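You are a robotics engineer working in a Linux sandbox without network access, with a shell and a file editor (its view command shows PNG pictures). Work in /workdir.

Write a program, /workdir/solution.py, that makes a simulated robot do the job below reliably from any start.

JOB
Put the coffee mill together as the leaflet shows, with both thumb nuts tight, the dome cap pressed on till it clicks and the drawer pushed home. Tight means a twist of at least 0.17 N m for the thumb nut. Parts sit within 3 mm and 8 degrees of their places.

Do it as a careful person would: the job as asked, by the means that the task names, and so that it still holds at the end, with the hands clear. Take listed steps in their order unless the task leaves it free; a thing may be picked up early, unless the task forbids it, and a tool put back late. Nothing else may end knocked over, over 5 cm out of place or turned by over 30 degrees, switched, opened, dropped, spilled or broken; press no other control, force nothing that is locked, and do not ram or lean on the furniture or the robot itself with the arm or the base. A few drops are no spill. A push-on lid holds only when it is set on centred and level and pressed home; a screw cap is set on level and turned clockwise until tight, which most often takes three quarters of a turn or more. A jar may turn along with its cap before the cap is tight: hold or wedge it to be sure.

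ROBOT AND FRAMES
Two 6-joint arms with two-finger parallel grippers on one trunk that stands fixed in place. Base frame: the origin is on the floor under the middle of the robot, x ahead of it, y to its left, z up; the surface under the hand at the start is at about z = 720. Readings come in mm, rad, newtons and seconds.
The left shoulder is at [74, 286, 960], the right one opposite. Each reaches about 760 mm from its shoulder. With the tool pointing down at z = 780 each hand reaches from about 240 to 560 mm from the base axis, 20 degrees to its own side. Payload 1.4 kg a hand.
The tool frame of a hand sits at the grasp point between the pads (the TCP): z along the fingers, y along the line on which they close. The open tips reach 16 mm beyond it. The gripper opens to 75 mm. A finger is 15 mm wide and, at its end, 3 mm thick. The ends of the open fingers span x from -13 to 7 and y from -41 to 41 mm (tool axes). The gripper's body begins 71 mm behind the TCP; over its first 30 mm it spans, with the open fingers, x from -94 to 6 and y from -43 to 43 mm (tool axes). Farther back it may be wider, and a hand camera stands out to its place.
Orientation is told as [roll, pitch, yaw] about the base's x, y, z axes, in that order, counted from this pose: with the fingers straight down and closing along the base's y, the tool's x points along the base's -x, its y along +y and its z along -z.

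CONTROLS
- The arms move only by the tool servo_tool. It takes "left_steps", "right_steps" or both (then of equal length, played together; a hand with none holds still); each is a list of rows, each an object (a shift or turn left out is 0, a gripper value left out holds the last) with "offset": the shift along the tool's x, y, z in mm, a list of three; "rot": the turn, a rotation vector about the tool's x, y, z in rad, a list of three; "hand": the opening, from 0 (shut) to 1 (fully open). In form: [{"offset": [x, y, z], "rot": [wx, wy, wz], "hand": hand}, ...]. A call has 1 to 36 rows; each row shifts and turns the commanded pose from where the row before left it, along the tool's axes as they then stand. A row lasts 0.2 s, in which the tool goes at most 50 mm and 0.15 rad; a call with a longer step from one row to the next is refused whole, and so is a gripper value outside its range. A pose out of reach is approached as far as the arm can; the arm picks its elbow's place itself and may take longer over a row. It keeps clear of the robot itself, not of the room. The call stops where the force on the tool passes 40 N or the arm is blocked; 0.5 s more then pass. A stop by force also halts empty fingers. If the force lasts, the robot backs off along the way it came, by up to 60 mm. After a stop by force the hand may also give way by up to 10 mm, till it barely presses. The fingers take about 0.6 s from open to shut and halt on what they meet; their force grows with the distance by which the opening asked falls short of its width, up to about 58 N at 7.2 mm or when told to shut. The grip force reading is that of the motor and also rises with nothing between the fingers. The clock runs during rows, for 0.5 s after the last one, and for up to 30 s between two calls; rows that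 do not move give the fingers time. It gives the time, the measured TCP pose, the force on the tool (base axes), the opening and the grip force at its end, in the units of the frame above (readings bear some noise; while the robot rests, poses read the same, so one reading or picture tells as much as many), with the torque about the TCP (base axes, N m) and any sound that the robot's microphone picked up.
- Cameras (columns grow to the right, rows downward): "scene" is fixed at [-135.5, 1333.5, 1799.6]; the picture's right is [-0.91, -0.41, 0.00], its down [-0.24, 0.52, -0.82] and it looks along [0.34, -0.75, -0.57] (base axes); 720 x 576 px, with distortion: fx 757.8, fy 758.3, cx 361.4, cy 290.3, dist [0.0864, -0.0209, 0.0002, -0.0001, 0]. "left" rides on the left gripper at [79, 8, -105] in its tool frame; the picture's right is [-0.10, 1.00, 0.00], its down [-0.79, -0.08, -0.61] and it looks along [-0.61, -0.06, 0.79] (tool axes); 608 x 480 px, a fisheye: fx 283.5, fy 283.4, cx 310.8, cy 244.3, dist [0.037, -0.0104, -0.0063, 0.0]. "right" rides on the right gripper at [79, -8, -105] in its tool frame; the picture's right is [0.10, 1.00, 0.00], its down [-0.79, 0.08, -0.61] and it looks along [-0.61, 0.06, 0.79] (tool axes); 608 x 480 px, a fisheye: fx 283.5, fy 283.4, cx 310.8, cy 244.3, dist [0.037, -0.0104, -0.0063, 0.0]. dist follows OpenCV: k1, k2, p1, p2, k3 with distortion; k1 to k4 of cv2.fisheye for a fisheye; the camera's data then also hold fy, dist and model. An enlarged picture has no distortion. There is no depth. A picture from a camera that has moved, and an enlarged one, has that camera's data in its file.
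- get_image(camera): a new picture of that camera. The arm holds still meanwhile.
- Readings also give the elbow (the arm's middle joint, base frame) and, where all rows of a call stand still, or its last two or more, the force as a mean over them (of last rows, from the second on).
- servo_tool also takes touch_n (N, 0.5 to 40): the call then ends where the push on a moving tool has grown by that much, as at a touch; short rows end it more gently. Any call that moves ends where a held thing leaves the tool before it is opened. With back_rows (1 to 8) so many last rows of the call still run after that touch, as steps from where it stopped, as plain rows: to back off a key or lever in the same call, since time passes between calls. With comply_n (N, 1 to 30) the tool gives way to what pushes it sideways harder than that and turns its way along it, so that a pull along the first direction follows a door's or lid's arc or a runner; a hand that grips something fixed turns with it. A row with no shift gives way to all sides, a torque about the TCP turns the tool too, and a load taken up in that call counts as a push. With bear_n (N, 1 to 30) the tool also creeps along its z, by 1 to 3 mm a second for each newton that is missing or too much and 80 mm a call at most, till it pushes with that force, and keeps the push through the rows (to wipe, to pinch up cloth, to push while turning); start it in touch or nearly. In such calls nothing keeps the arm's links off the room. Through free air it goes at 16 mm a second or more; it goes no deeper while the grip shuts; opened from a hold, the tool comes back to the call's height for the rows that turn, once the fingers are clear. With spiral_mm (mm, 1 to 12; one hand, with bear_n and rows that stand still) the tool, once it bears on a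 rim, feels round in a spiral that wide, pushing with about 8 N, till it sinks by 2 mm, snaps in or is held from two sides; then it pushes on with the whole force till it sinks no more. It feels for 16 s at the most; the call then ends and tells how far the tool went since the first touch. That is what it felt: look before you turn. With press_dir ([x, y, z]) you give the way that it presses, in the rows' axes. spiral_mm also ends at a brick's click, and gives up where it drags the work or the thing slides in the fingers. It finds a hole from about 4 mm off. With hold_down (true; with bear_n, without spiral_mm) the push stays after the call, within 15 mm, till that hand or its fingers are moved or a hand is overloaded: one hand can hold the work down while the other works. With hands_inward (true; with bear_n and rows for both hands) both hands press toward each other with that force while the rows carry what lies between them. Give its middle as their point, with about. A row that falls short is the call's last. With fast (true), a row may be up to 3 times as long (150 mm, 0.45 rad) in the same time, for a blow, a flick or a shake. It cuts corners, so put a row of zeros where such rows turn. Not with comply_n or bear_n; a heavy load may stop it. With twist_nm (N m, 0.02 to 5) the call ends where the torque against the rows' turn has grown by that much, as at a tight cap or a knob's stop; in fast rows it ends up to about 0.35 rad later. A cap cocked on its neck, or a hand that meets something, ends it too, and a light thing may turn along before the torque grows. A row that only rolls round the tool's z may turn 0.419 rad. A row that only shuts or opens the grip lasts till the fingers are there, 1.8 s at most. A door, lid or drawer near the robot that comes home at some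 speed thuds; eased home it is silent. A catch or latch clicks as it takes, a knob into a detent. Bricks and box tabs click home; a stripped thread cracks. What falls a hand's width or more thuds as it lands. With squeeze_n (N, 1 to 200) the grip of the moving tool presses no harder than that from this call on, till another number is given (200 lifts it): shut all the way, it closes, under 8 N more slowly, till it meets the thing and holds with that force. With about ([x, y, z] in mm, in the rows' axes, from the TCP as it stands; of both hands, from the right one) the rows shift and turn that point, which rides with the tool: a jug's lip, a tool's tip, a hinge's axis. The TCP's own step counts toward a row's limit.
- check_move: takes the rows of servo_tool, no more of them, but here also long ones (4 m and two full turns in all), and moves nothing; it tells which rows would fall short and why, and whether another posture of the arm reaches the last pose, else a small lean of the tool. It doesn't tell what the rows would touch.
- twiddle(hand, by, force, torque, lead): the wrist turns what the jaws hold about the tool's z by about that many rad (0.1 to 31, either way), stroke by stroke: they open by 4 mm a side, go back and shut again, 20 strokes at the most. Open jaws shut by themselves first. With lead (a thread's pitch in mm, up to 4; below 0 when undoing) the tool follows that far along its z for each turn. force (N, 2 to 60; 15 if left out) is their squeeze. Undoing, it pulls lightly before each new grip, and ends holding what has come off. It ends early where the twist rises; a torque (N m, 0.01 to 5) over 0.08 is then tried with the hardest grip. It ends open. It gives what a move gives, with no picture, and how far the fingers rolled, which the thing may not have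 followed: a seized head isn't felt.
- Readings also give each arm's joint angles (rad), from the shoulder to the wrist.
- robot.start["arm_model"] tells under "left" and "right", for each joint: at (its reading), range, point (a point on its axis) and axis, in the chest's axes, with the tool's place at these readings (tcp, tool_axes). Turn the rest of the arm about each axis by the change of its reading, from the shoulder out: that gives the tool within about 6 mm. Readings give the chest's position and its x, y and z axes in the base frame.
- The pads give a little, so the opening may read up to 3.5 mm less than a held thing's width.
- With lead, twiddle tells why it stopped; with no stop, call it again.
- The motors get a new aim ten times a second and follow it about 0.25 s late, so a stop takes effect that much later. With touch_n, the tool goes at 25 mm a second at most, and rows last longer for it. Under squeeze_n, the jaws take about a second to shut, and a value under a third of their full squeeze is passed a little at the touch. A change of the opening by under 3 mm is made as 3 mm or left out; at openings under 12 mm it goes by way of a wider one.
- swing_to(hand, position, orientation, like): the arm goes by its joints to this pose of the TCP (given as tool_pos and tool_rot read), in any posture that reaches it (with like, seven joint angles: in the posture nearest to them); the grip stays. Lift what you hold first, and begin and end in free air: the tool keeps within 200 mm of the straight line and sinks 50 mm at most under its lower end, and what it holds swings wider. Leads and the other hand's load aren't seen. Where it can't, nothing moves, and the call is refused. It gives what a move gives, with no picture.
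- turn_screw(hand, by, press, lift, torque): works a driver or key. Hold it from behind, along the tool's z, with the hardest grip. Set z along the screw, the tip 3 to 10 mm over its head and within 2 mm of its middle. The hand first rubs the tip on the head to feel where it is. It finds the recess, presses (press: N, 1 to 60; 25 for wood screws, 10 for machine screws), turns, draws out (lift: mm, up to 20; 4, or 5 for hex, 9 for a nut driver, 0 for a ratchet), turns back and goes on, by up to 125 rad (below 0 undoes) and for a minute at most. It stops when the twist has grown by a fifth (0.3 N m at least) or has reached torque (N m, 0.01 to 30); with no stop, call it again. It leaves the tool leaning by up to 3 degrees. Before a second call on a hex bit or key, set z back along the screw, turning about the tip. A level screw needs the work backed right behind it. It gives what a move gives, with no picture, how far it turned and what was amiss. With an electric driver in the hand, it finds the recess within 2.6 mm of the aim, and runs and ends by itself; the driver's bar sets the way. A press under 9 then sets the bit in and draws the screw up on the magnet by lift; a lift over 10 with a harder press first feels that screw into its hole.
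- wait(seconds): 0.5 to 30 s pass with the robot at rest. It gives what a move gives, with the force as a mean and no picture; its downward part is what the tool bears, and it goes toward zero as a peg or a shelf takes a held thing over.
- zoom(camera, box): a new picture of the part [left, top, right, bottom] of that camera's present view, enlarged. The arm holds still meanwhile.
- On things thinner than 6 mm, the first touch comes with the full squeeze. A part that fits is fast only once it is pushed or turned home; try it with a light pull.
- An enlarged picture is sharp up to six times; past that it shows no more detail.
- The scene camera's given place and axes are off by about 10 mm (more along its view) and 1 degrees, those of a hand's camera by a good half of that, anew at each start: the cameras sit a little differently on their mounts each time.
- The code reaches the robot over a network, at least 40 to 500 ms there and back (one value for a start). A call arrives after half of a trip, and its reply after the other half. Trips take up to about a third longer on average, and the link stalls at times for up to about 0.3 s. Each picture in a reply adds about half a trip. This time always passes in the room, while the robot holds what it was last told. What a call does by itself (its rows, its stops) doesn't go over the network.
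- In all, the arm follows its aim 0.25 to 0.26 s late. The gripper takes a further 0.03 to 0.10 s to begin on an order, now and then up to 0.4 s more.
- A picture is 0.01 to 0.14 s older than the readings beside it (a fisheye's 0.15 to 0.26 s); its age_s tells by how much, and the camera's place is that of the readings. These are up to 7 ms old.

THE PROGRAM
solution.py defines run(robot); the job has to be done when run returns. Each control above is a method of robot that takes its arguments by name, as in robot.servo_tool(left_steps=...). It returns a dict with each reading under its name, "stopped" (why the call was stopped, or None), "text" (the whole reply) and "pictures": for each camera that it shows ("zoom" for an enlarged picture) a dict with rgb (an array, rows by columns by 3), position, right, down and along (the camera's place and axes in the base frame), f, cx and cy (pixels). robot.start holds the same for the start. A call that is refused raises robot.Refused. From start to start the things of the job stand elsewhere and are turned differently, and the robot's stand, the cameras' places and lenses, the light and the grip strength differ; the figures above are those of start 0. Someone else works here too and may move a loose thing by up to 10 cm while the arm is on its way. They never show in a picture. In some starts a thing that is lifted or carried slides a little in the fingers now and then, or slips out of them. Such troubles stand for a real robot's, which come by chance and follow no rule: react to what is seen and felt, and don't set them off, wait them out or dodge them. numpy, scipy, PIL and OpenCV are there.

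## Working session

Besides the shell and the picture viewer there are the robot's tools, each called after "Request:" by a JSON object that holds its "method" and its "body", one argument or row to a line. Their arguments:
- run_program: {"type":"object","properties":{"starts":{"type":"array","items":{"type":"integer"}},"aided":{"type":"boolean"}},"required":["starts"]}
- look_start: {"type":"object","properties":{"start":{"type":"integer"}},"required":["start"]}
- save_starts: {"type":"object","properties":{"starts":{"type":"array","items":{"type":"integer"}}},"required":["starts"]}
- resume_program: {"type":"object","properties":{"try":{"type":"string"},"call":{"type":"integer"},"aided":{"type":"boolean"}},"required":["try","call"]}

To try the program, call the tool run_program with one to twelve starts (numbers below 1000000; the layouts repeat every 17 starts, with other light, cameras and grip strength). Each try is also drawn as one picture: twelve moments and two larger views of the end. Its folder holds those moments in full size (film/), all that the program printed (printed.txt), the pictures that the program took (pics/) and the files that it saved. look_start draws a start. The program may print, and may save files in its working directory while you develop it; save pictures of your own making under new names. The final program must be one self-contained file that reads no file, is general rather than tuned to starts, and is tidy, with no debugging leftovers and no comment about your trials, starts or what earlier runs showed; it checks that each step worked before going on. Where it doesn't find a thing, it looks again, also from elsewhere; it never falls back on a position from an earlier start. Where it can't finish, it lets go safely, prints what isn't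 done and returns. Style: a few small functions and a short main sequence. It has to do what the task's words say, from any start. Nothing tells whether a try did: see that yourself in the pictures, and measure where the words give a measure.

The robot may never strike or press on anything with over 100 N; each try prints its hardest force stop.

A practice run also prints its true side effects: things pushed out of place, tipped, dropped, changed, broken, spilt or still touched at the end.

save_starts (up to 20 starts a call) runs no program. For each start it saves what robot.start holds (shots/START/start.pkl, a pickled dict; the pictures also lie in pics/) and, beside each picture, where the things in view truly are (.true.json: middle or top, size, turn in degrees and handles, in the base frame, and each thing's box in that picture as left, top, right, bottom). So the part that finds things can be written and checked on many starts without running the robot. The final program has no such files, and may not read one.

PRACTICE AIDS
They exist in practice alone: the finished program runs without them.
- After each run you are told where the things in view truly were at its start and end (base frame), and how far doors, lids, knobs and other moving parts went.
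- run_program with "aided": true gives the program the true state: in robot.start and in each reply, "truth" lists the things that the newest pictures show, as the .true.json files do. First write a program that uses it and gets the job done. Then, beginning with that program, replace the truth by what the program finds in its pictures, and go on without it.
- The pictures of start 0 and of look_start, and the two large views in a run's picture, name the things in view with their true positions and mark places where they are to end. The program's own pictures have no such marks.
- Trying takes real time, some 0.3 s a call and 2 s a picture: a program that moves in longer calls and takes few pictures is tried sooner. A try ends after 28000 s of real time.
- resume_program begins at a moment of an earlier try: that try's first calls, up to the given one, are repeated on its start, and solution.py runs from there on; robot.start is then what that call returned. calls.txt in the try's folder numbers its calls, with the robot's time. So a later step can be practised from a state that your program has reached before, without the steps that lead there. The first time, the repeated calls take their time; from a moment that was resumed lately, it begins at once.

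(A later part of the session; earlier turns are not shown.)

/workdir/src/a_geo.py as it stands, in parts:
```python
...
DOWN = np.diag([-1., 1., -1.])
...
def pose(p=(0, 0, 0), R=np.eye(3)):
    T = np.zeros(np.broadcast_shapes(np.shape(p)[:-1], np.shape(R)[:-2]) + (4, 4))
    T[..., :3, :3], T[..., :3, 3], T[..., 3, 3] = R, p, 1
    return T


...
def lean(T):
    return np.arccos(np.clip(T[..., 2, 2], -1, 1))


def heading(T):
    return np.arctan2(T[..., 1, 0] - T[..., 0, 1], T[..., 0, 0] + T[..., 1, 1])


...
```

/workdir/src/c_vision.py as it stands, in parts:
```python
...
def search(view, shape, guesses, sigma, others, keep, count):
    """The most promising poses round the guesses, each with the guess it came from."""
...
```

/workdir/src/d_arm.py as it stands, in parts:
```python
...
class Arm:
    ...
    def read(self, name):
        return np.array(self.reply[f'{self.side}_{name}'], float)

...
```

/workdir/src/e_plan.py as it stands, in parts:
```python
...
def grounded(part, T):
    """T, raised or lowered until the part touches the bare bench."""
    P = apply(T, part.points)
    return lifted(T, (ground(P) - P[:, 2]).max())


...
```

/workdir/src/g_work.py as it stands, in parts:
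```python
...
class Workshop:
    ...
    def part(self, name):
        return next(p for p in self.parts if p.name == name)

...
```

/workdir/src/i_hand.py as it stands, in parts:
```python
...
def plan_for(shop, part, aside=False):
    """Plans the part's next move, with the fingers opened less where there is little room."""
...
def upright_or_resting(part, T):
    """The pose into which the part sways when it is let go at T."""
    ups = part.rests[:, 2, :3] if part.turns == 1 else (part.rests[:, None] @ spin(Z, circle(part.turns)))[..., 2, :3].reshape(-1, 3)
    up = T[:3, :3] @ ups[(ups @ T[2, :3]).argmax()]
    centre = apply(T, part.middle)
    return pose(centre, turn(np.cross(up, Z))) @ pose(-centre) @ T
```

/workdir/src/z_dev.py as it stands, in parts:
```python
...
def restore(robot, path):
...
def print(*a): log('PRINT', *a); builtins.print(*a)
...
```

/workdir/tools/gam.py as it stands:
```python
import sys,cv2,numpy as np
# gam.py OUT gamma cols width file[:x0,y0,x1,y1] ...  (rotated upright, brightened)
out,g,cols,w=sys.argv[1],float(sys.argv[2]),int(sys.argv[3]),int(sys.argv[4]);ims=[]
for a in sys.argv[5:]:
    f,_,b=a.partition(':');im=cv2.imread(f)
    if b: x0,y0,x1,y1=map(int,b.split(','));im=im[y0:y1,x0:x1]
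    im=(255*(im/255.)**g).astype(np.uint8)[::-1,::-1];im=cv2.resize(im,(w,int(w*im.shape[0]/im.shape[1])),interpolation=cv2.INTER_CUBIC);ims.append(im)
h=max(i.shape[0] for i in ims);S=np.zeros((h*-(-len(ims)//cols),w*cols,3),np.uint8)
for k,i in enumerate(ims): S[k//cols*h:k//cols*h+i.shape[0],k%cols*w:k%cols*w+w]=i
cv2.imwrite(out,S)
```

View /workdir/runs/031_start13/film.png

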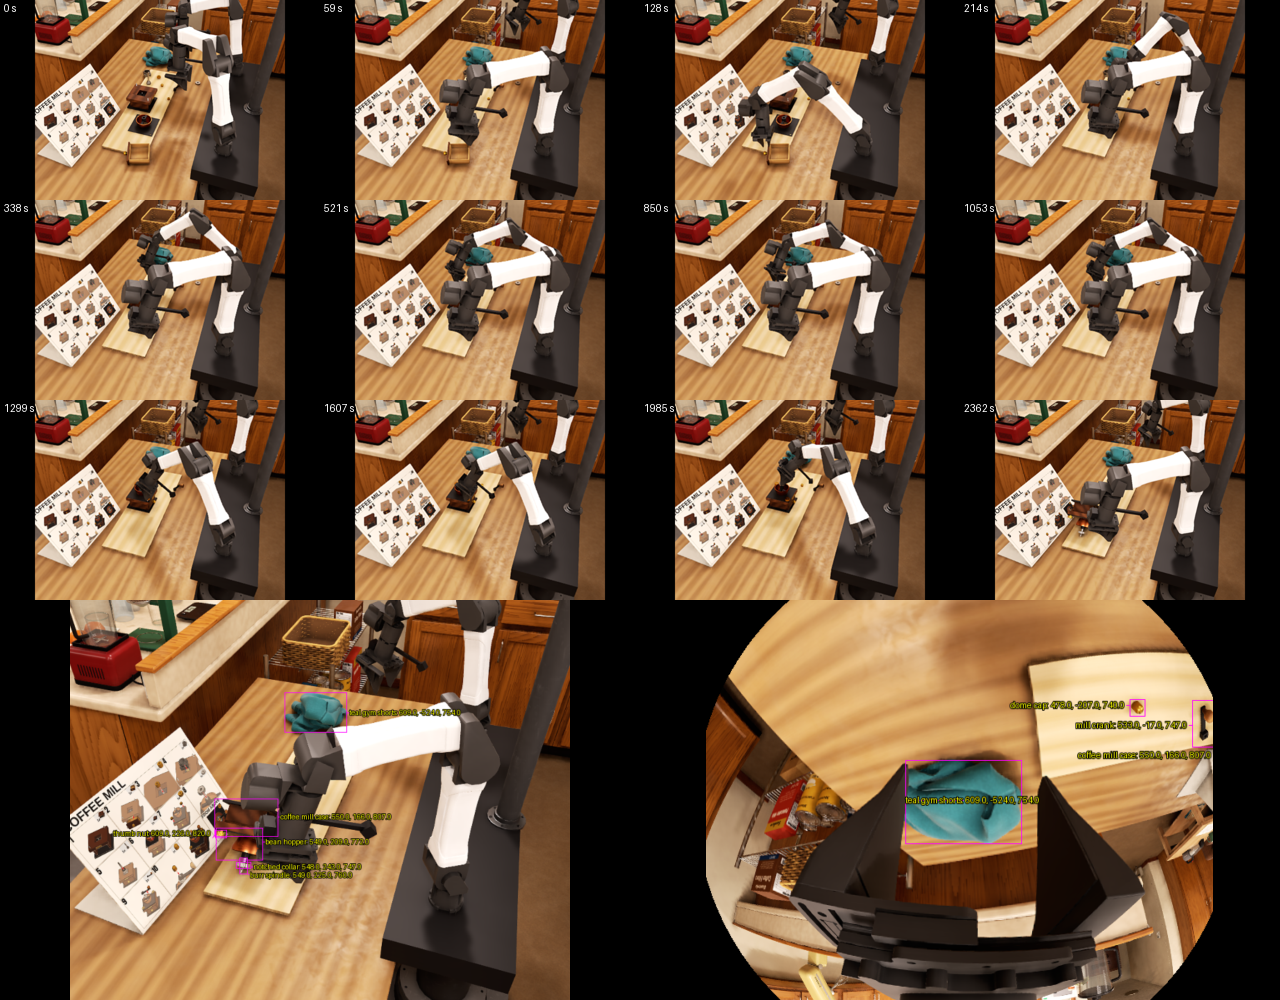

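```bash
cd /workdir && awk '/CHECKPOINT 6nut/{p=1} p' runs/031_start10/log.txt | grep -v '^|\|  sink\| mill 0' | cut -c1-150 | head -48; echo; grep -h 'PRINT\|   #\|^PLAN' runs/031_start10/log.txt | grep -v 'torque grew' | sed 's/; the commanded.*//; s/M\[.*\] gap/gap/' | cut -c1-140 | head -32
```

```text
CHECKPOINT 6nut 712 pics 188 t 1223.8 cpu 118.4
PLAN collar right cost 6.26 G [ 1.3 -0.8 16.4] tilt 11.99 w 33 place None
 d174 collar 0.81 at [-238.  -278.4  -83.9] lean 1 yaw 21 moved [-7.8  1.9  0.4  5.4 16.  -1.3]
 d175 collar 0.74 at [-240.1 -279.1  -82.8] lean 0 yaw 20 moved [-2.1 -0.6  1.1  0.4  0.4 -0.2]
   off [ 1.3 -0.  -0.1 -0.5  0.   0.2]
   gap 32.8
 d176 collar 0.63 at [-242.6 -279.1  -57.2] lean 0 yaw 20 moved [ 0.2  0.1 -0.6 -0.1  0.1 -0.1]
CHECKPOINT collar_held 722 pics 191 t 1241.0 cpu 120.84
 d178 collar 0.67 at [ 3.6 -4.2 96.4] lean 1 yaw -60 moved [-0.1  0.3  0.4  0.8  0.4 -0.2]
 d179 spindle 0.73 at [-0.1  0.4 -5.7] lean 1 yaw -179 moved [ 0.3  0.1 -0.1 -0.5  1.5 -2.8]
   line up [ 1.6  2.   7.8  0.3 -0.7  0.4]
   line up [ 0.4  1.7  1.9  0.3 -0.1  0.1]
   line up [ 0.2  0.6 -1.7  0.1 -0.   0.2]
   stuck [ 1.1  0.5 21.7  0.3 -0.6 -0. ]
   felt [-0.2 -2.1 21.6 -0.2  0.1  0. ] [-0.6  0.3  0.7] bias [ 3.8 -0.5  3.4]
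 d184 collar 0.69 at [ 4.2  0.1 77.4] lean 2 yaw -60 moved [-0.  -0.   0.  -0.  -0.   0.1]
 d185 spindle 0.37 at [-0.2  0.4 -5.8] lean 1 yaw -168 moved [-0.1  0.  -0.1 -0.2 -0.3 11.5]
   stuck [ 1.2 -0.8 22.4  0.4 -0.2 -0. ]
   felt [ 0.5 -1.4 21.9 -0.1  0.1 -0. ] [-2.8 -0.7  1.1] bias [3.4 0.5 3.4]
 d187 collar 0.69 at [ 4.5  0.9 77.7] lean 2 yaw -60 moved [ 0.   0.   0.   0.1  0.  -0.1]
 d188 spindle 0.50 at [-0.1  0.4 -5.7] lean 1 yaw -166 moved [-0.   0.  -0.  -0.  -0.3 13.4]
   stuck [ 1.5  0.1 22.7  0.5 -0.7 -0. ]
   felt [ 0.7 -0.9 22.4  0.2 -0.3  0. ] [-1.8 -0.7  0.4] bias [2.9 1.3 3.4]
 d190 collar 0.68 at [ 4.6  1.1 77.7] lean 2 yaw -60 moved [-0.  0.  0.  0.  0.  0.]
 d191 spindle 0.44 at [-0.1  0.4 -5.8] lean 1 yaw -167 moved [-0.   0.  -0.  -0.1 -0.2 12.7]
   stuck [ 1.6  0.3 22.7  0.6 -0.6 -0. ]
   felt [-2.4 -0.3 13.2 -0.6  1.  -0. ] [-1.4 -0.6 -1.7] bias [4.3 1.4 3.4]
 d193 collar 0.68 at [ 2.3  1.6 57.7] lean 2 yaw -60 moved [-0.   0.   0.1 -0.1  0.2 -0. ]
 d194 spindle 0.66 at [-0.1  0.5 -5.6] lean 1 yaw 178 moved [-0.   0.1  0.2 -0.3 -0.3 -2.4]
   stuck [-0.1  0.3  2.7 -0.1  0.2  0. ]
 d196 collar 0.67 at [  2.5   0.4 102.5] lean 2 yaw -60 moved [ 0.  -0.  -0.3  0.3 -0.1 -0. ]
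 d197 spindle 0.58 at [-0.2  0.5 -5.5] lean 1 yaw 180 moved [-0.1 -0.   0.   0.1 -0.3  1.5]
   line up [ 0.6 -0.7  1.3 -0.1 -0.3 -0.3]
   line up [-0.5 -0.6 -0.  -0.2 -0.1 -0. ]
   stuck [ 0.8  2.3 21.   1.1 -0.3  0. ]
   felt [-1.4  0.2 21.1 -0.3  0.6  0. ] [-1.4 -0.5  0.3] bias [0.3 0.3 0. ]
 d201 collar 0.68 at [ 3.1  4.  77.8] lean 2 yaw -60 moved [-0.  -0.   0.3 -0.8  0.1 -0.2]
 d202 spindle 0.49 at [-0.1  0.5 -5.5] lean 1 yaw -167 moved [-0.  -0.   0.   0.1 -0.  15.1]
   stuck [ 0.6  2.6 22.8 -0.3 -0.   0. ]
   felt [ 0.1  0.3 22.7 -0.1  0.2  0. ] [1.  1.1 1.9] bias [0.1 0.1 0. ]
 d204 collar 0.69 at [ 3.4  3.5 77.9] lean 2 yaw -60 moved [ 0.   0.  -0.   0.  -0.1  0. ]
 d205 spindle 0.65 at [-0.1  0.5 -5.6] lean 1 yaw -167 moved [-0.   0.  -0.1 -0.3  0.  14.5]
   stuck [ 1.4  1.6 22.9  0.7 -0.2  0. ]
   felt [-2.4 -2.4 10.4 -0.8  1.  -0. ] [-0.4  0.2 -0.8] bias [1.4 1.8 0. ]
 d207 collar 0.63 at [ 1.8  2.2 57.8] lean 2 yaw -60 moved [-0.1 -0.1 -0.  -0.4  0.3  0.1]
 d208 spindle 0.75 at [-0.1  0.6 -5.4] lean 1 yaw 179 moved [  0.    0.1   0.2  -0.1  -0.4 -14.1]
   stuck [-0.1  0.1  2.8 -0.2 -0.1  0. ]
   felt [-1.   0.1  1.7  0.4  0.2  0. ] [ 0.1 -0.8  2.2] bias [2.5 2.3 0. ]

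PLAN drawer left cost 0.97 G [ 18.2 -40.4  33.3] tilt 23.99 w 3.6 place None
PLAN bush right cost 2.89 G [-3.3  3.3 16.1] tilt 17.99 w 16 place None
PLAN burr right cost 1.94 G [-2.7  0.  36.7] tilt 17.99 w 42 place None
   #173 right servo_tool F[-2.1  1.  -0.3] gap 1.6 :: stopped in row 6 (right hand): the held thing left the tool
PRINT Trying again: the hand met something.
PRINT Trying again: the burr is not where it was.
PLAN burr right cost 1.94 G [-2.7  0.  36.7] tilt 17.99 w 42 place None
   #208 right servo_tool F[-0.2  0.1  0.1] gap 0.0 :: stopped in row 6 (right hand): the held thing left the tool
PRINT Trying again: the hand met something.
PLAN burr right cost 1.94 G [-2.7  0.  36.7] tilt 17.99 w 42 place None
PLAN spindle right cost 0.02 G [ 2.3  1.3 51.2] tilt 17.99 w 9.8 place None
PLAN hopper right cost 3.56 G [-4.6  1.2 58.1] tilt 29.99 w 22 place None
   #294 right servo_tool F[-0.8  0.2 -1.6] gap 0.0 :: stopped in row 1 (right hand): the held thing left the tool
PRINT Trying again: the hand met something.
PLAN hopper right cost 3.53 G [-4.6  1.2 58.1] tilt 29.99 w 22 place None
PRINT Trying again: the case is not where it was.
PLAN hopper right cost 2.53 G [-4.6  1.2 58.1] tilt 29.99 w 22 place None
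PLAN nut right cost 2.49 G [-0.  -3.8 22.8] tilt 23.99 w 25 place None
PLAN nut right cost 0.71 G [-1.5  2.6 17. ] tilt -0.01 w 25 place None
PLAN collar right cost 6.26 G [ 1.3 -0.8 16.4] tilt 11.99 w 33 place None
PLAN collar right cost 0.48 G [-1.9 -3.3 11.3] tilt 23.99 w 33 place None
PRINT Trying again: the collar does not go in.
   #967 right servo_tool F[-2.3  0.   1.1] gap 32.8 :: stopped in row 11 (right hand): the force on the tool passed its limit at 43 N (the r
PRINT Trying again: the hand was stopped on its way.
PRINT Trying again: the collar is not where it was.
PLAN collar right cost 1.03 G [ 0.   3.8 15.3] tilt 23.99 w 33 place None
PRINT Trying again: the collar does not go in.
PLAN collar right cost 1.52 G [ 0.   4.7 15.6] tilt 17.99 w 33 place None
PRINT Trying again: the collar does not go in.
PLAN collar right cost 1.67 G [-4.   2.3 15.6] tilt 17.99 w 33 place None
PRINT Trying again: the collar does not go in.
PLAN collar right cost 1.04 G [ 1.   3.6 15.3] tilt 23.99 w 33 place None
```

```bash
cd /workdir && grep -h 'PRINT\|   #\|^PLAN\|drawer out\|spot.*cap' runs/031_start16/log.txt | grep -v 'torque grew' | sed 's/; the commanded.*//; s/M\[.*\] gap/gap/' | cut -c1-140 | head -52; awk '/CHECKPOINT 8crank/{p=1} p' runs/031_start16/log.txt | grep -v '^|' | head -12 | cut -c1-140
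```

```text
 d9 spot [ 21. -94.] r 16 -> cap ERR 4 lean 8 true 0 cpu 32.13
PLAN drawer left cost 1.12 G [18.2 40.4 33.3] tilt 23.99 w 3.6 place None
   drawer out [-59.5   0.4  -2.9   0.1  -5.5  -0.9] [ 0.7 -0.3  0.5]
   drawer out [-41.1   2.3   0.6   0.3  -0.5  -0. ] [-6.8 -4.4  1.7]
   drawer out [-19.8   1.7   0.2   0.2  -0.5   1. ] [-4.  -3.1  0.6]
   drawer out [-0.6  0.6  0.7  0.7 -1.2  1.1] [-6.6 -4.7  0.1]
PLAN bush left cost 4.99 G [-4.  -4.  20.3] tilt 35.99 w 16 place None
PRINT Trying again: the bush has slipped.
PLAN bush left cost 4.07 G [-2.4  4.2 18.6] tilt 29.99 w 16 place None
PLAN burr right cost 3.6 G [-5.7 -3.3 35.7] tilt 41.99 w 42 place None
PLAN spindle left cost 0.94 G [ 4.   4.  50.8] tilt 35.99 w 9.8 place None
PLAN hopper left cost 3.68 G [-6.4  1.7 57.2] tilt 41.99 w 22 place None
PLAN nut right cost 4.14 G [-5.4  5.4 17.5] tilt 47.99 w 25 place None
   #560 right servo_tool F[-5.8 -2.9  1.6] gap 17.2 :: stopped in row 11 (right hand): the held thing left the tool
   #582 right servo_tool F[ 6.5  2.  -0.4] gap 38.0 :: stopped in row 1 (right hand): the arm was blocked (hand on something outside)
PRINT Trying again: the hand met something.
PRINT Trying again: the nut is not where it was.
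   #615 right servo_tool F[-0.7  0.7  0.1] gap 16.5 :: stopped in row 9 (right hand): the held thing left the tool
PRINT Trying again: the nut is not where it was.
   #651 right servo_tool F[-0.7 -0.9  0.6] gap 0.0 :: stopped in row 5 (right hand): the held thing left the tool
PRINT Trying again: the hand was stopped on its way.
   #736 right servo_tool F[-2.1 -1.  -1.1] gap 16.8 :: stopped in row 7 (right hand): the held thing left the tool
PLAN nut right cost 2.53 G [-1.5 -5.5 18.8] tilt 35.99 w 25 place None
PLAN collar right cost 3.83 G [-3.3 -5.7 14.2] tilt 41.99 w 33 place None
PLAN crank right cost 8.01 G [71.  -7.3 25.9] tilt 41.99 w 24 place None
PRINT Trying again: the crank has slipped.
PLAN crank left cost 5.51 G [-6.6  0.  18.7] tilt 41.99 w 18 place None
PRINT Trying again: the crank does not go in.
PLAN crank left cost 6.37 G [-7.6  0.  18. ] tilt 47.99 w 18 place None
PRINT Trying again: the cap is not where it was.
 d299 spot [ 13. -99.] r 7 -> cap ERR 3 lean 7 true 0 cpu 209.65
PRINT Trying again: the cap is not where it was.
 d303 spot [ 23. -99.] r 15 -> cap ERR 5 lean 9 true 0 cpu 253.75
PRINT Trying again: the cap is not where it was.
 d307 spot [ 24. -98.] r 15 -> cap ERR 4 lean 9 true 0 cpu 296.68
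PRINT Trying again: the cap is not where it was.
 d311 spot [ 22. -99.] r 14 -> cap ERR 4 lean 9 true 0 cpu 337.66
PRINT Trying again: the cap is not where it was.
 d315 spot [ 23. -99.] r 15 -> cap ERR 4 lean 9 true 0 cpu 380.38
PRINT Trying again: the cap is not where it was.
PRINT Not done: cap.
CHECKPOINT 8crank 1218 pics 304 t 2390.7 cpu 169.81
PRINT Trying again: the cap is not where it was.
 d297 mill 0.72 [  9.8 -14.   -0.1  -0.4   0.    1. ]
 d299 spot [ 13. -99.] r 7 -> cap ERR 3 lean 7 true 0 cpu 209.65
PRINT Trying again: the cap is not where it was.
 d300 mill 0.72 [ 10.1 -13.4   0.3  -0.4  -0.1   1. ]
 d302 scan right [-104.9 -195.7  127.3] t 2500.2 cpu 253.25
 d303 spot [ 23. -99.] r 15 -> cap ERR 5 lean 9 true 0 cpu 253.75
PRINT Trying again: the cap is not where it was.
 d304 mill 0.72 [ 10.  -13.1   0.3  -0.3   0.    1. ]
 d306 scan right [-103.3 -198.9  127.9] t 2556.4 cpu 296.13
 d307 spot [ 24. -98.] r 15 -> cap ERR 4 lean 9 true 0 cpu 296.68
```

```bash
cd /workdir && python tools/gam.py /tmp/a.png 0.7 3 430 runs/031_start10/d{176_collar,184_collar,193_collar}.jpg runs/031_start16/d{299_spot,302_scan,303_spot}.jpg; awk '/^stroke/{n++} n==1' runs/031_start16/log.txt | grep -v '^|' | sed 's/; the commanded.*//' | awk '/#560/{p=1} {b[NR]=$0} p&&!q{for(i=NR-5;i<NR;i++)print b[i];q=1} p' | head -42 | cut -c1-160
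```

```text
 d138 mill 0.73 [ 5.3 -1.4 -1.8  0.1 -0.9 -3.5]
 d139 nut 0.77 at [ 55.4 -51.2   3.3] lean 1 yaw 91 moved [ 0.8  0.8 -1.1  0.  -0.3 -0.8]
   firm gap 22.1 off [-1.6  1.9  1.9 -0.1  0.6  2.4] M 0.29 grip 55.8 False
   firm gap 23.4 off [ 1.7  2.8  0.1  0.2 -0.4  1.6] M 0.13 grip 56.8 False
   firm gap 23.8 off [ 0.1  2.   0.1 -0.1  0.1  2.4] M 0.25 grip 57.1 False
   #560 right servo_tool F[-5.8 -2.9  1.6] M[0.02, -0.1, -0.02] gap 17.2 :: stopped in row 11 (right hand): the held thing left the tool
   firm gap 17.2 off [-4.7 -5.  -0.2  0.   2.   1.6] M -0.02 grip 0.2 True
 d140 mill 0.67 [ 9.8 -2.4 -1.2 -0.1 -1.1  1.2]
 d141 nut 0.83 at [ 54.7 -53.9   3.3] lean 1 yaw 83 moved [ 8.1  0.9  1.  -0.2  0.4 -3.9]
 d142 mill 0.69 [10.7 -2.2  1.3  0.2 -1.   2.5]
 d143 nut 0.75 at [ 54.4 -54.5   3.3] lean 1 yaw 85 moved [ 1.7  0.8  2.1  0.1 -0.3 -0.9]
   astray [-10.4   1.6 -11.2   0.8   1.9   1.4]
 d144 mill 0.70 [ 2.6 -1.3 -7.2  0.4  0.7  2.7]
 d145 nut 0.41 at [ 56.  -51.9  13.9] lean 2 yaw 87 moved [-6.1  3.7  0.2  1.7  1.2  1.3]
 d146 nut 0.77 at [ 56.2 -51.9   4. ] lean 4 yaw 85 moved [-6.1  3.8 -9.6  3.2  0.8 -1. ]
   #582 right servo_tool F[ 6.5  2.  -0.4] M[0.06, -0.06, 0.05] gap 38.0 :: stopped in row 1 (right hand): the arm was blocked (hand on something outside)
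PRINT Trying again: the hand met something.
```

View /tmp/a.png

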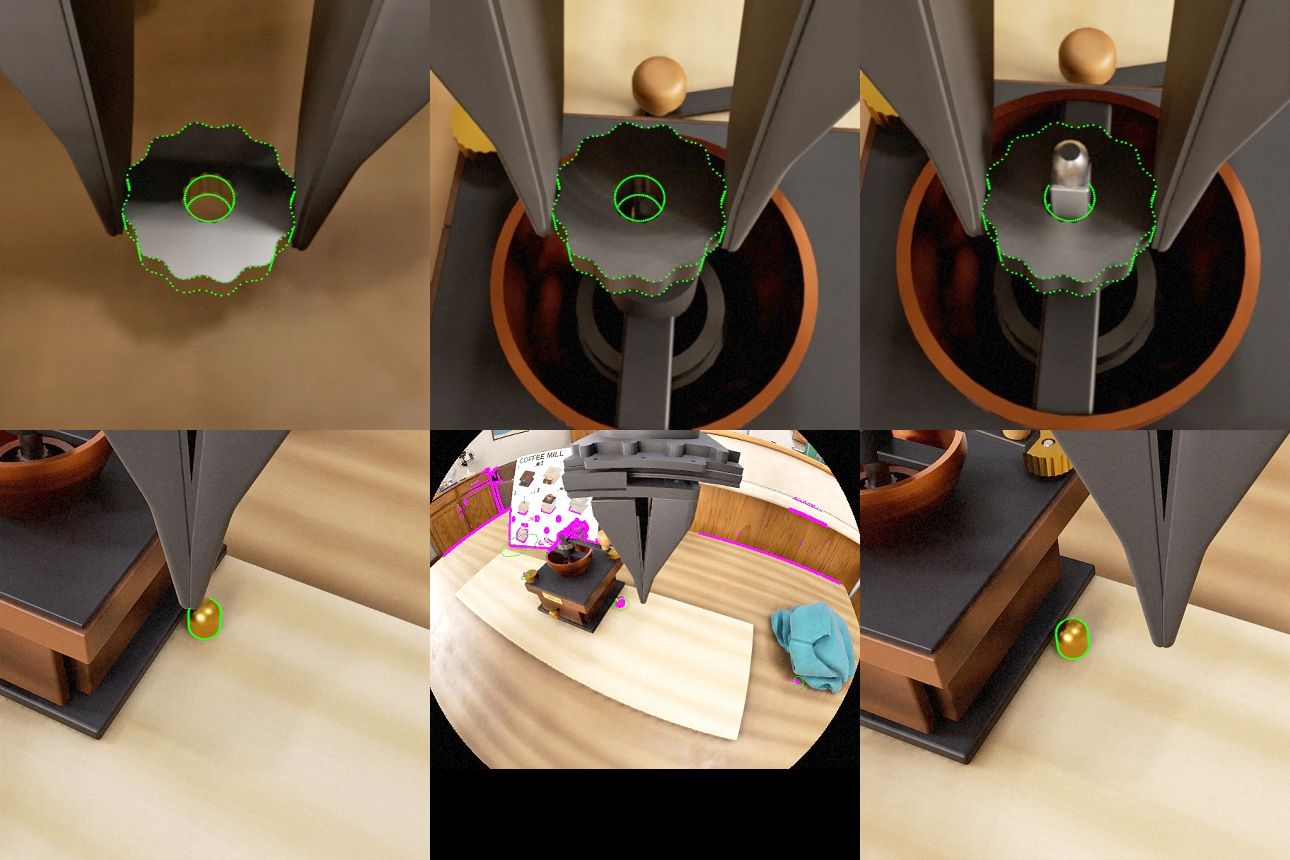

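```bash
cd /workdir && for s in 4 8 10 11 12 13 15 16; do for n in 1 2; do echo -n "$s/$n: "; awk -v N=$n '/^CHECKPOINT [56]nut/{n++} n==N-1' runs/031_start$s/log.txt | grep '^   firm\|^   light\|^stroke' | python -c "
import sys,re
L=sys.stdin.read().split('\n')[:-1]
t=L[0].split()[1][0]+L[0].split()[3][:2]; L=[l for l in L if not l.startswith('stroke')]
v=[(l.split()[0][0],float(re.search(r' M (\S+)',l).group(1)),[float(x) for x in re.search(r'\[(.*?)\]',l).group(1).split()],'True' in l) for l in L]
k=next((i for i,x in enumerate(v) if x[1]>.2 or (x[3] and i>15)),len(v))
print(t,'free max %.2f lag %.1f xy %.1f |'%(max(x[1] for x in v[:k]),max(x[2][5] for x in v[:k]),max((x[2][0]**2+x[2][1]**2)**.5 for x in v[:k])),k,' '.join('%s%d/%.0f%s'%(x[0],x[1]*100,x[2][5],'*'*x[3]) for x in v[k:k+10]))
"; done; done
cat > /tmp/t.py <<'EOF'
exec(open('/workdir/tools/lib.py').read())
for cp in 'found', '8crank':
    shop = restore(None, f'runs/031_start16/cp_{cp}.pkl'); cap = shop.part('cap')
    print(cap.pose[:3, 3], lean(cap.pose) * 57, shop.mill.pose()[:3, 3])
    T0 = cap.pose
    for T in T0, grounded(cap, upright_or_resting(cap, T0)):
        cap.pose = T; p = plan_for(shop, cap); print(cp, p.cost, cap.slack, p.place is not None, p.grasp is not None and (heading(T @ cap.grasps[p.grasp] @ pose(R=DOWN)) * 57, 180 - lean(cap.grasps[p.grasp]) * 57.3))
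EOF
OMP_NUM_THREADS=1 python /tmp/t.py
```

```text
4/1: r29 free max 0.15 lag 1.3 xy 3.9 | 47 f31/2 f18/38* f30/2 f25/2 f36/2 f12/2 f25/3 f32/2 f12/23* f32/3
4/2: l29 free max 0.12 lag 1.4 xy 2.3 | 30 f40/2 f11/2 f27/2 f20/2 f22/3 f26/3 f-1/27* f38/2 f43/2 f32/2
8/1: r59 free max 0.13 lag 1.8 xy 3.3 | 49 f23/3 f14/39* f2/1 f18/2 f-3/1* f2/32*
8/2: l29 free max 0.13 lag 1.2 xy 3.3 | 25 f50/4 f33/3 f34/3 f34/3 f28/2 f6/38* f22/2 f24/2 f24/2 f15/1
10/1: r23 free max 0.15 lag 1.2 xy 3.7 | 28 f26/2 f48/4 f55/4 f62/4 f49/4 f52/4 f67/4 f67/4 f-12/38* f13/7*
10/2: l29 free max 0.13 lag 1.2 xy 4.0 | 27 f66/4 f56/4 f52/4 f-3/40* f75/4*
11/1: r53 free max 0.17 lag 1.6 xy 3.6 | 48 f56/3 f22/2 f7/1 f-2/1 f3/1 f-1/5* f11/1 f3/1 f6/2* f3/1*
11/2: l29 free max 0.19 lag 2.2 xy 3.1 | 25 f41/2 f53/3 f50/3 f53/3 f53/3 f54/3 f50/3 f45/4 f51/4 f51/3
12/1: r53 free max 0.15 lag 1.7 xy 2.3 | 49 f28/2 f2/1 f28/2 f36/2 f36/3 f31/2 f32/2 f53/2 f37/2 f39/2
12/2: l23 free max 0.20 lag 2.6 xy 3.3 | 25 l21/2 l28/2 f12/1 f37/2 f39/3 l-7/80* f18/3 l11/1 f28/2 f50/3
13/1: r29 free max 0.20 lag 2.1 xy 3.5 | 32 f51/3 f25/2 f10/1 f13/1 f9/1 f6/1 f4/0 f-4/0 f-2/0 f-3/1
13/2: l29 free max 0.13 lag 1.2 xy 3.0 | 26 f21/3 f9/2 f21/2 f23/2 f24/2 f27/2 f40/3 f32/2 f48/2 f43/3
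15/1: r59 free max 0.16 lag 1.9 xy 2.7 | 48 f75/4 f32/3 f33/3 f4/14* f36/2 f25/2 f3/11* f9/1*
15/2: l29 free max 0.17 lag 1.2 xy 2.7 | 25 f54/4 f44/4 f65/4 f39/3 f39/3 f15/41* f34/2 f35/2 f25/2 f22/1
16/1: r59 free max 0.17 lag 1.6 xy 3.3 | 48 f28/2 f13/2 f25/2 f-2/2* f6/0* f2/0* f27/1 f42/3 f38/3 f34/2
16/2: l29 free max 0.14 lag 1.3 xy 3.1 | 28 f53/4 f53/4 f62/4 f5/40* f-1/38*
[ 23.86 -90.75 -77.64] 7.618047708345391 [0. 0. 0.]
found inf 12 False (np.float64(8.45140371155912), np.float64(143.997348189861))
found 7.1505717966331455 12 False (np.float64(59.355792765400274), np.float64(41.98983472780037))
[ 23.86 -90.75 -77.64] 7.618047708345391 [ 10.37 -15.38  -1.98]
8crank inf 12 False (np.float64(8.45140371155912), np.float64(143.997348189861))
8crank inf 12 False (np.float64(-0.308313732478758), np.float64(143.997348189861))
```

```bash
cd /workdir && grep -v '^|\|  sink\| mill 0\|spindle 0' runs/031_start10/log.txt | grep -B14 -A6 '#967' | cut -c1-170; grep -v '^|\|  sink\| mill 0\|spindle 0' runs/031_start16/log.txt | awk '/^PLAN crank/{p=1} p' | grep -v '^ d.*crank' | head -40 | cut -c1-130
```

```text
   felt [-0.2  0.7 22.4  0.1 -0.1  0. ] [-1.5 -0.6  3.6] bias [ 1.9 -0.5 -2. ]
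 d262 collar 0.80 at [ 0.5  1.8 78.6] lean 2 yaw -60 moved [-0.  -0.  -0.  -0.1  0.2 -0.1]
   stuck [ 1.8 -0.4 23.6  0.6 -0.5  0. ]
   felt [ 1.3  0.  23.4  0.2 -0.2  0. ] [-0.4 -0.2  2.6] bias [ 0.9 -0.5 -2. ]
 d265 collar 0.80 at [ 0.5  1.7 78.5] lean 1 yaw -60 moved [-0. -0.  0. -0.  0.  0.]
   stuck [ 2.3 -0.4 23.5  0.1 -0.3 -0. ]
   felt [ 1.6 -0.5 23.3  0.4 -0.2  0. ] [0.4 0.9 1.8] bias [-0.3 -0.  -2. ]
 d268 collar 0.80 at [ 0.5  1.7 78.5] lean 1 yaw -60 moved [ 0.1 -0.  -0.  -0.  -0.  -0. ]
   stuck [ 3.2 -0.3 23.5  0.3 -0.4 -0. ]
   felt [ 1.3 -0.7 23.6  0.3 -0.4 -0. ] [0.2 0.  1.8] bias [-1.2  0.5 -2. ]
 d271 collar 0.80 at [-0.   1.9 78.5] lean 1 yaw -60 moved [-0.1  0.   0.   0.   0.  -0. ]
   stuck [ 3.1 -0.2 23.5  0.1 -0.4 -0. ]
PRINT Trying again: the collar does not go in.
   slid 0.82 [ 0.1 -0.  -0.   0.1 -0.1  0.1]
   #967 right servo_tool F[-2.3  0.   1.1] M[-0.07, 0.06, 0.0] gap 32.8 :: stopped in row 11 (right hand): the force on the tool passed its limit at 43 N (the readings ar
PRINT Trying again: the hand was stopped on its way.
   slid 0.83 [-2.9 -0.1  3.7 -1.   9.5  0.7]
   set down [-32.4 -39.  -45.2 -51.3 -51.9] [0.7 0.9 1.1 0.6 0.1 0. ]
 d273 collar 0.26 at [ -65.4 -225.9  -52.2] lean 92 yaw -161 moved [ 0.7  2.8  0.7  2.2 -0.1 -1.5]
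 d274 collar 0.24 at [ -60.9 -226.8  -47.7] lean 91 yaw -161 moved [ 5.2  1.8  5.2  1.2 -1.7 -2.7]
PRINT Trying again: the collar is not where it was.
PLAN crank right cost 8.01 G [71.  -7.3 25.9] tilt 41.99 w 24 place None
   off [ 1.4 -0.6  0.3 -0.5 -0.2  0. ]
   gap 22.4
CHECKPOINT crank_held 981 pics 252 t 2015.7 cpu 144.29
   line up [ 1.7 -1.7 -0.9 -0.2  0.3 -0. ]
   line up [-1.1  0.8 -0.7 -0.   0.4 -0.2]
   line up [ 0.1  0.9 -2.1 -0.   0.1  0.1]
   stuck [-0.7 -0.  11.  -0.1  0.2  0.1]
   felt [-1.   0.3 10.8 -0.1  0.4 -0.3] [-6.5 -4.  -0.1] bias [-0.4  1.5 -0. ]
   stuck [  0.8  -1.2  12.    0.2   0.1 -28.9]
   felt [-2.7 -1.9  4.9 -0.7  1.2 -0.5] [ 3.9  2.  -0.7] bias [ 1.6  2.9 -0. ]
PRINT Trying again: the crank has slipped.
   slid 0.87 [-3.4 -0.1 16.6  1.2 21.4  0.7]
   set down [-35.6 -42.3 -48.6 -55.2 -59.7 -60.8] [ 9.9 -1.2 -1.9 -0.4 -2.1 -0.1]
PLAN crank left cost 5.51 G [-6.6  0.  18.7] tilt 41.99 w 18 place None
   off [-0.8 -0.5 -1.1  0.   0.3 -0. ]
   gap 17.2
CHECKPOINT crank_held 1052 pics 266 t 2143.5 cpu 151.49
   line up [-7.9  3.5 -5.  -2.2  1.  -0.3]
   line up [-7.7  3.1 -5.  -2.2  1.  -0.5]
   line up [-8.   2.9 -4.9 -2.2  0.8 -0.7]
   line up [-7.9  2.7 -5.  -2.3  0.8 -0.8]
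   line up [-6.7  0.  -4.5 -0.2  0.8 -0.1]
   line up [-6.7 -0.4 -4.5  0.3  0.8  0.2]
   line up [-6.5 -0.3 -4.5  0.1  0.9 -0. ]
   line up [-6.3 -0.2 -4.6 -0.4  1.1 -0.2]
   line up [-6.8  0.4 -4.5  0.3  1.  -0.3]
   line up [-6.7  0.1 -4.5  0.4  1.1  0.1]
   line up [-6.6  0.1 -4.5  0.   1.1  0.1]
   line up [-6.4  0.  -4.5  0.   1.2 -0. ]
PRINT Trying again: the crank does not go in.
   slid 0.87 [ 0.2 -2.9 -1.8 14.4  4.7 -6.4]
   set down [-23.5 -29.8 -35.7 -42.9 -49.3 -54.9 -55. ] [  5.6  -1.5 -11.5  -0.2  -1.4   0.2]
PLAN crank left cost 6.37 G [-7.6  0.  18. ] tilt 47.99 w 18 place None
   off [ 0.7  0.5  1.4  0.  -0.2 -0. ]
   gap 17.2
CHECKPOINT crank_held 1166 pics 289 t 2304.6 cpu 163.96
   line up [-0.5  1.8 -4.1  0.   0.6  0.2]
   line up [ 1.1  1.6  1.6 -0.1 -0.3  0.3]
   line up [ 0.3 -1.3  2.6 -0.3 -0.2 -0.2]
```

```bash
cd /workdir && for s in 1 4 8 9 11 12 15; do echo == $s; grep -v '^|' runs/031_start$s/log.txt | grep 'crank off\|  press\|final\|heard\|stopped' | grep -v 'torque grew' | sed 's/; the commanded.*//; s/F\[.*\] gap/gap/; s/servo_tool//; s/stopped in row//' | cut -c1-100 | tr -s ' ' | tr '\n' ';'; echo; done
```

```text
== 1
 crank off -6.79 lean 5.92; crank off -1.8 lean 9.31; #1165 right gap 14.6 :: heard: snap; press 14 [ 1.2 -1.3 -0.6 0.2 -0.6 0. ] [-6.9 -5.9 -0.9] 14.6; final crank [ 0.9 -0.3 1.9 4.9 -0.2 3.2]; crank off -0.91 lean 6.31; final drawer [-0.1 0.8 2.4 -0. -0.5 0.2];
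== 4
 #1763 right gap 18.9 :: 10 (right hand): the held thing left the tool; #2195 right gap 19.0 :: 11 (right hand): the held thing left the tool; #2419 left gap 16.6 :: 1 (left hand): the held thing left the tool; crank off -2.72 lean 5.5; press 14 [ 0.5 0.9 -1.6 -0.7 0.1 -0. ] [-5.6 -3. 2.1] 14.6; #2698 right gap 14.6 :: heard: snap; press 20 [ 1.1 0.6 -1.7 -0.2 0. -0. ] [1.6 0.8 2. ] 14.6; final crank [-0.6 1.2 1.3 4.4 1.4 2.4]; crank off -2.65 lean 5.15; final drawer [-1.8 -3.6 4.6 -0.6 0.4 -0.2];
== 8
 #281 right gap 0.0 :: 13 (right hand): the held thing left the tool;PRINT Trying again: the hand was stopped on its way.; #669 right gap 16.0 :: 11 (right hand): the held thing left the tool; #1137 right gap 0.0 :: 5 (right hand): the held thing left the tool; crank off -13.26 lean 5.84; crank off -1.5 lean 5.05; press 14 [ 0.1 1.5 -0.4 0.3 -0.1 0. ] [4.3 2. 3.3] 14.8; press 20 [-0.7 2.3 -0.6 -0. 0.1 0. ] [ 3.3 1.2 -0.4] 14.8; #1301 right gap 14.8 :: heard: snap; press 26 [ 0.4 1.2 -1.8 -0.1 0.2 0. ] [-2.9 0.3 2. ] 14.8; final crank [-0.7 0.1 0.6 4.5 1.4 -4.5]; crank off -0.76 lean 4.47; final drawer [-1.7 0. 3.3 0.9 -0.8 0.3];
== 9
 crank off 7.83 lean 6.23; crank off -0.53 lean 7.07; press 14 [ 0.5 2.9 -0.2 0.4 -0.2 -0. ] [2.7 1.4 5.8] 14.8; #1041 right gap 14.8 :: heard: snap; press 20 [-0.7 1.8 -1.5 0.2 -0.1 0. ] [2.7 0.7 3.9] 14.8; final crank [-1.6 -0.9 1.5 4.9 0.8 -9.1]; crank off -1.0 lean 5.02; final drawer [-0.7 -0.9 3.2 0.1 -0. 0.2];
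== 11
 #509 right gap 14.2 :: 11 (right hand): the held thing left the tool; #529 right gap 14.6 :: 11 (right hand): the held thing left the tool; #541 right gap 15.8 :: 11 (right hand): the held thing left the tool; #785 right gap 0.0 :: heard: thud, thud | 14 (right hand): the held thing left the tool;PRINT Trying again: the hand was stopped on its way.; crank off -5.87 lean 6.11; crank off -0.57 lean 5.72; press 14 [ 2.6 -2.4 1.1 -0.2 -0.8 -0. ] [-3.1 -2.4 2.2] 14.6; #908 right gap 14.6 :: heard: snap; press 20 [ 1.2 -0.7 0.3 -0. -0.7 -0. ] [4.3 3.2 4.8] 14.6; final crank [ 0.5 0.1 0.7 4.3 1.1 19.6]; crank off -0.95 lean 4.63; final drawer [-1.1 -0.8 3.3 0.3 -0.9 0.5];
== 12
 #896 left gap 20.5 :: 13 (left hand): the held thing left the tool; #970 left gap 18.4 :: 14 (left hand): the held thing left the tool; crank off -12.27 lean 4.81; crank off -0.85 lean 5.23; press 14 [-0.3 -1.8 1. 0.3 -0.1 0. ] [-6.6 5.4 2.9] 14.9; #1632 left gap 14.9 :: heard: snap; press 20 [ 0.1 -1.1 0.6 0.4 -0.1 0. ] [ 5.2 -3.8 4.1] 14.9; final crank [ 0.8 1.2 1.5 4.7 -0.3 0. ]; crank off 0.13 lean 4.68; final drawer [-0.7 0.1 2.9 -0.4 -0.3 -0.2];
== 15
 #467 right gap 15.8 :: 9 (right hand): the held thing left the tool; #483 right gap 15.8 :: 9 (right hand): the held thing left the tool; crank off -12.63 lean 5.84; crank off -1.98 lean 7.88; press 14 [-0.5 -3.3 0. -0.4 -0.1 0. ] [-4.7 2.8 1.8] 14.8; #904 left gap 14.8 :: heard: snap; press 20 [-0.5 -3.6 -0.9 -0.3 -0. -0. ] [-4.9 2.1 0.8] 14.8; final crank [ -0.9 1.5 1.3 4.7 2.6 -33.6]; crank off -1.41 lean 5.4; final drawer [ 0.1 0.2 1.6 0.4 -0.4 -0.2];
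```

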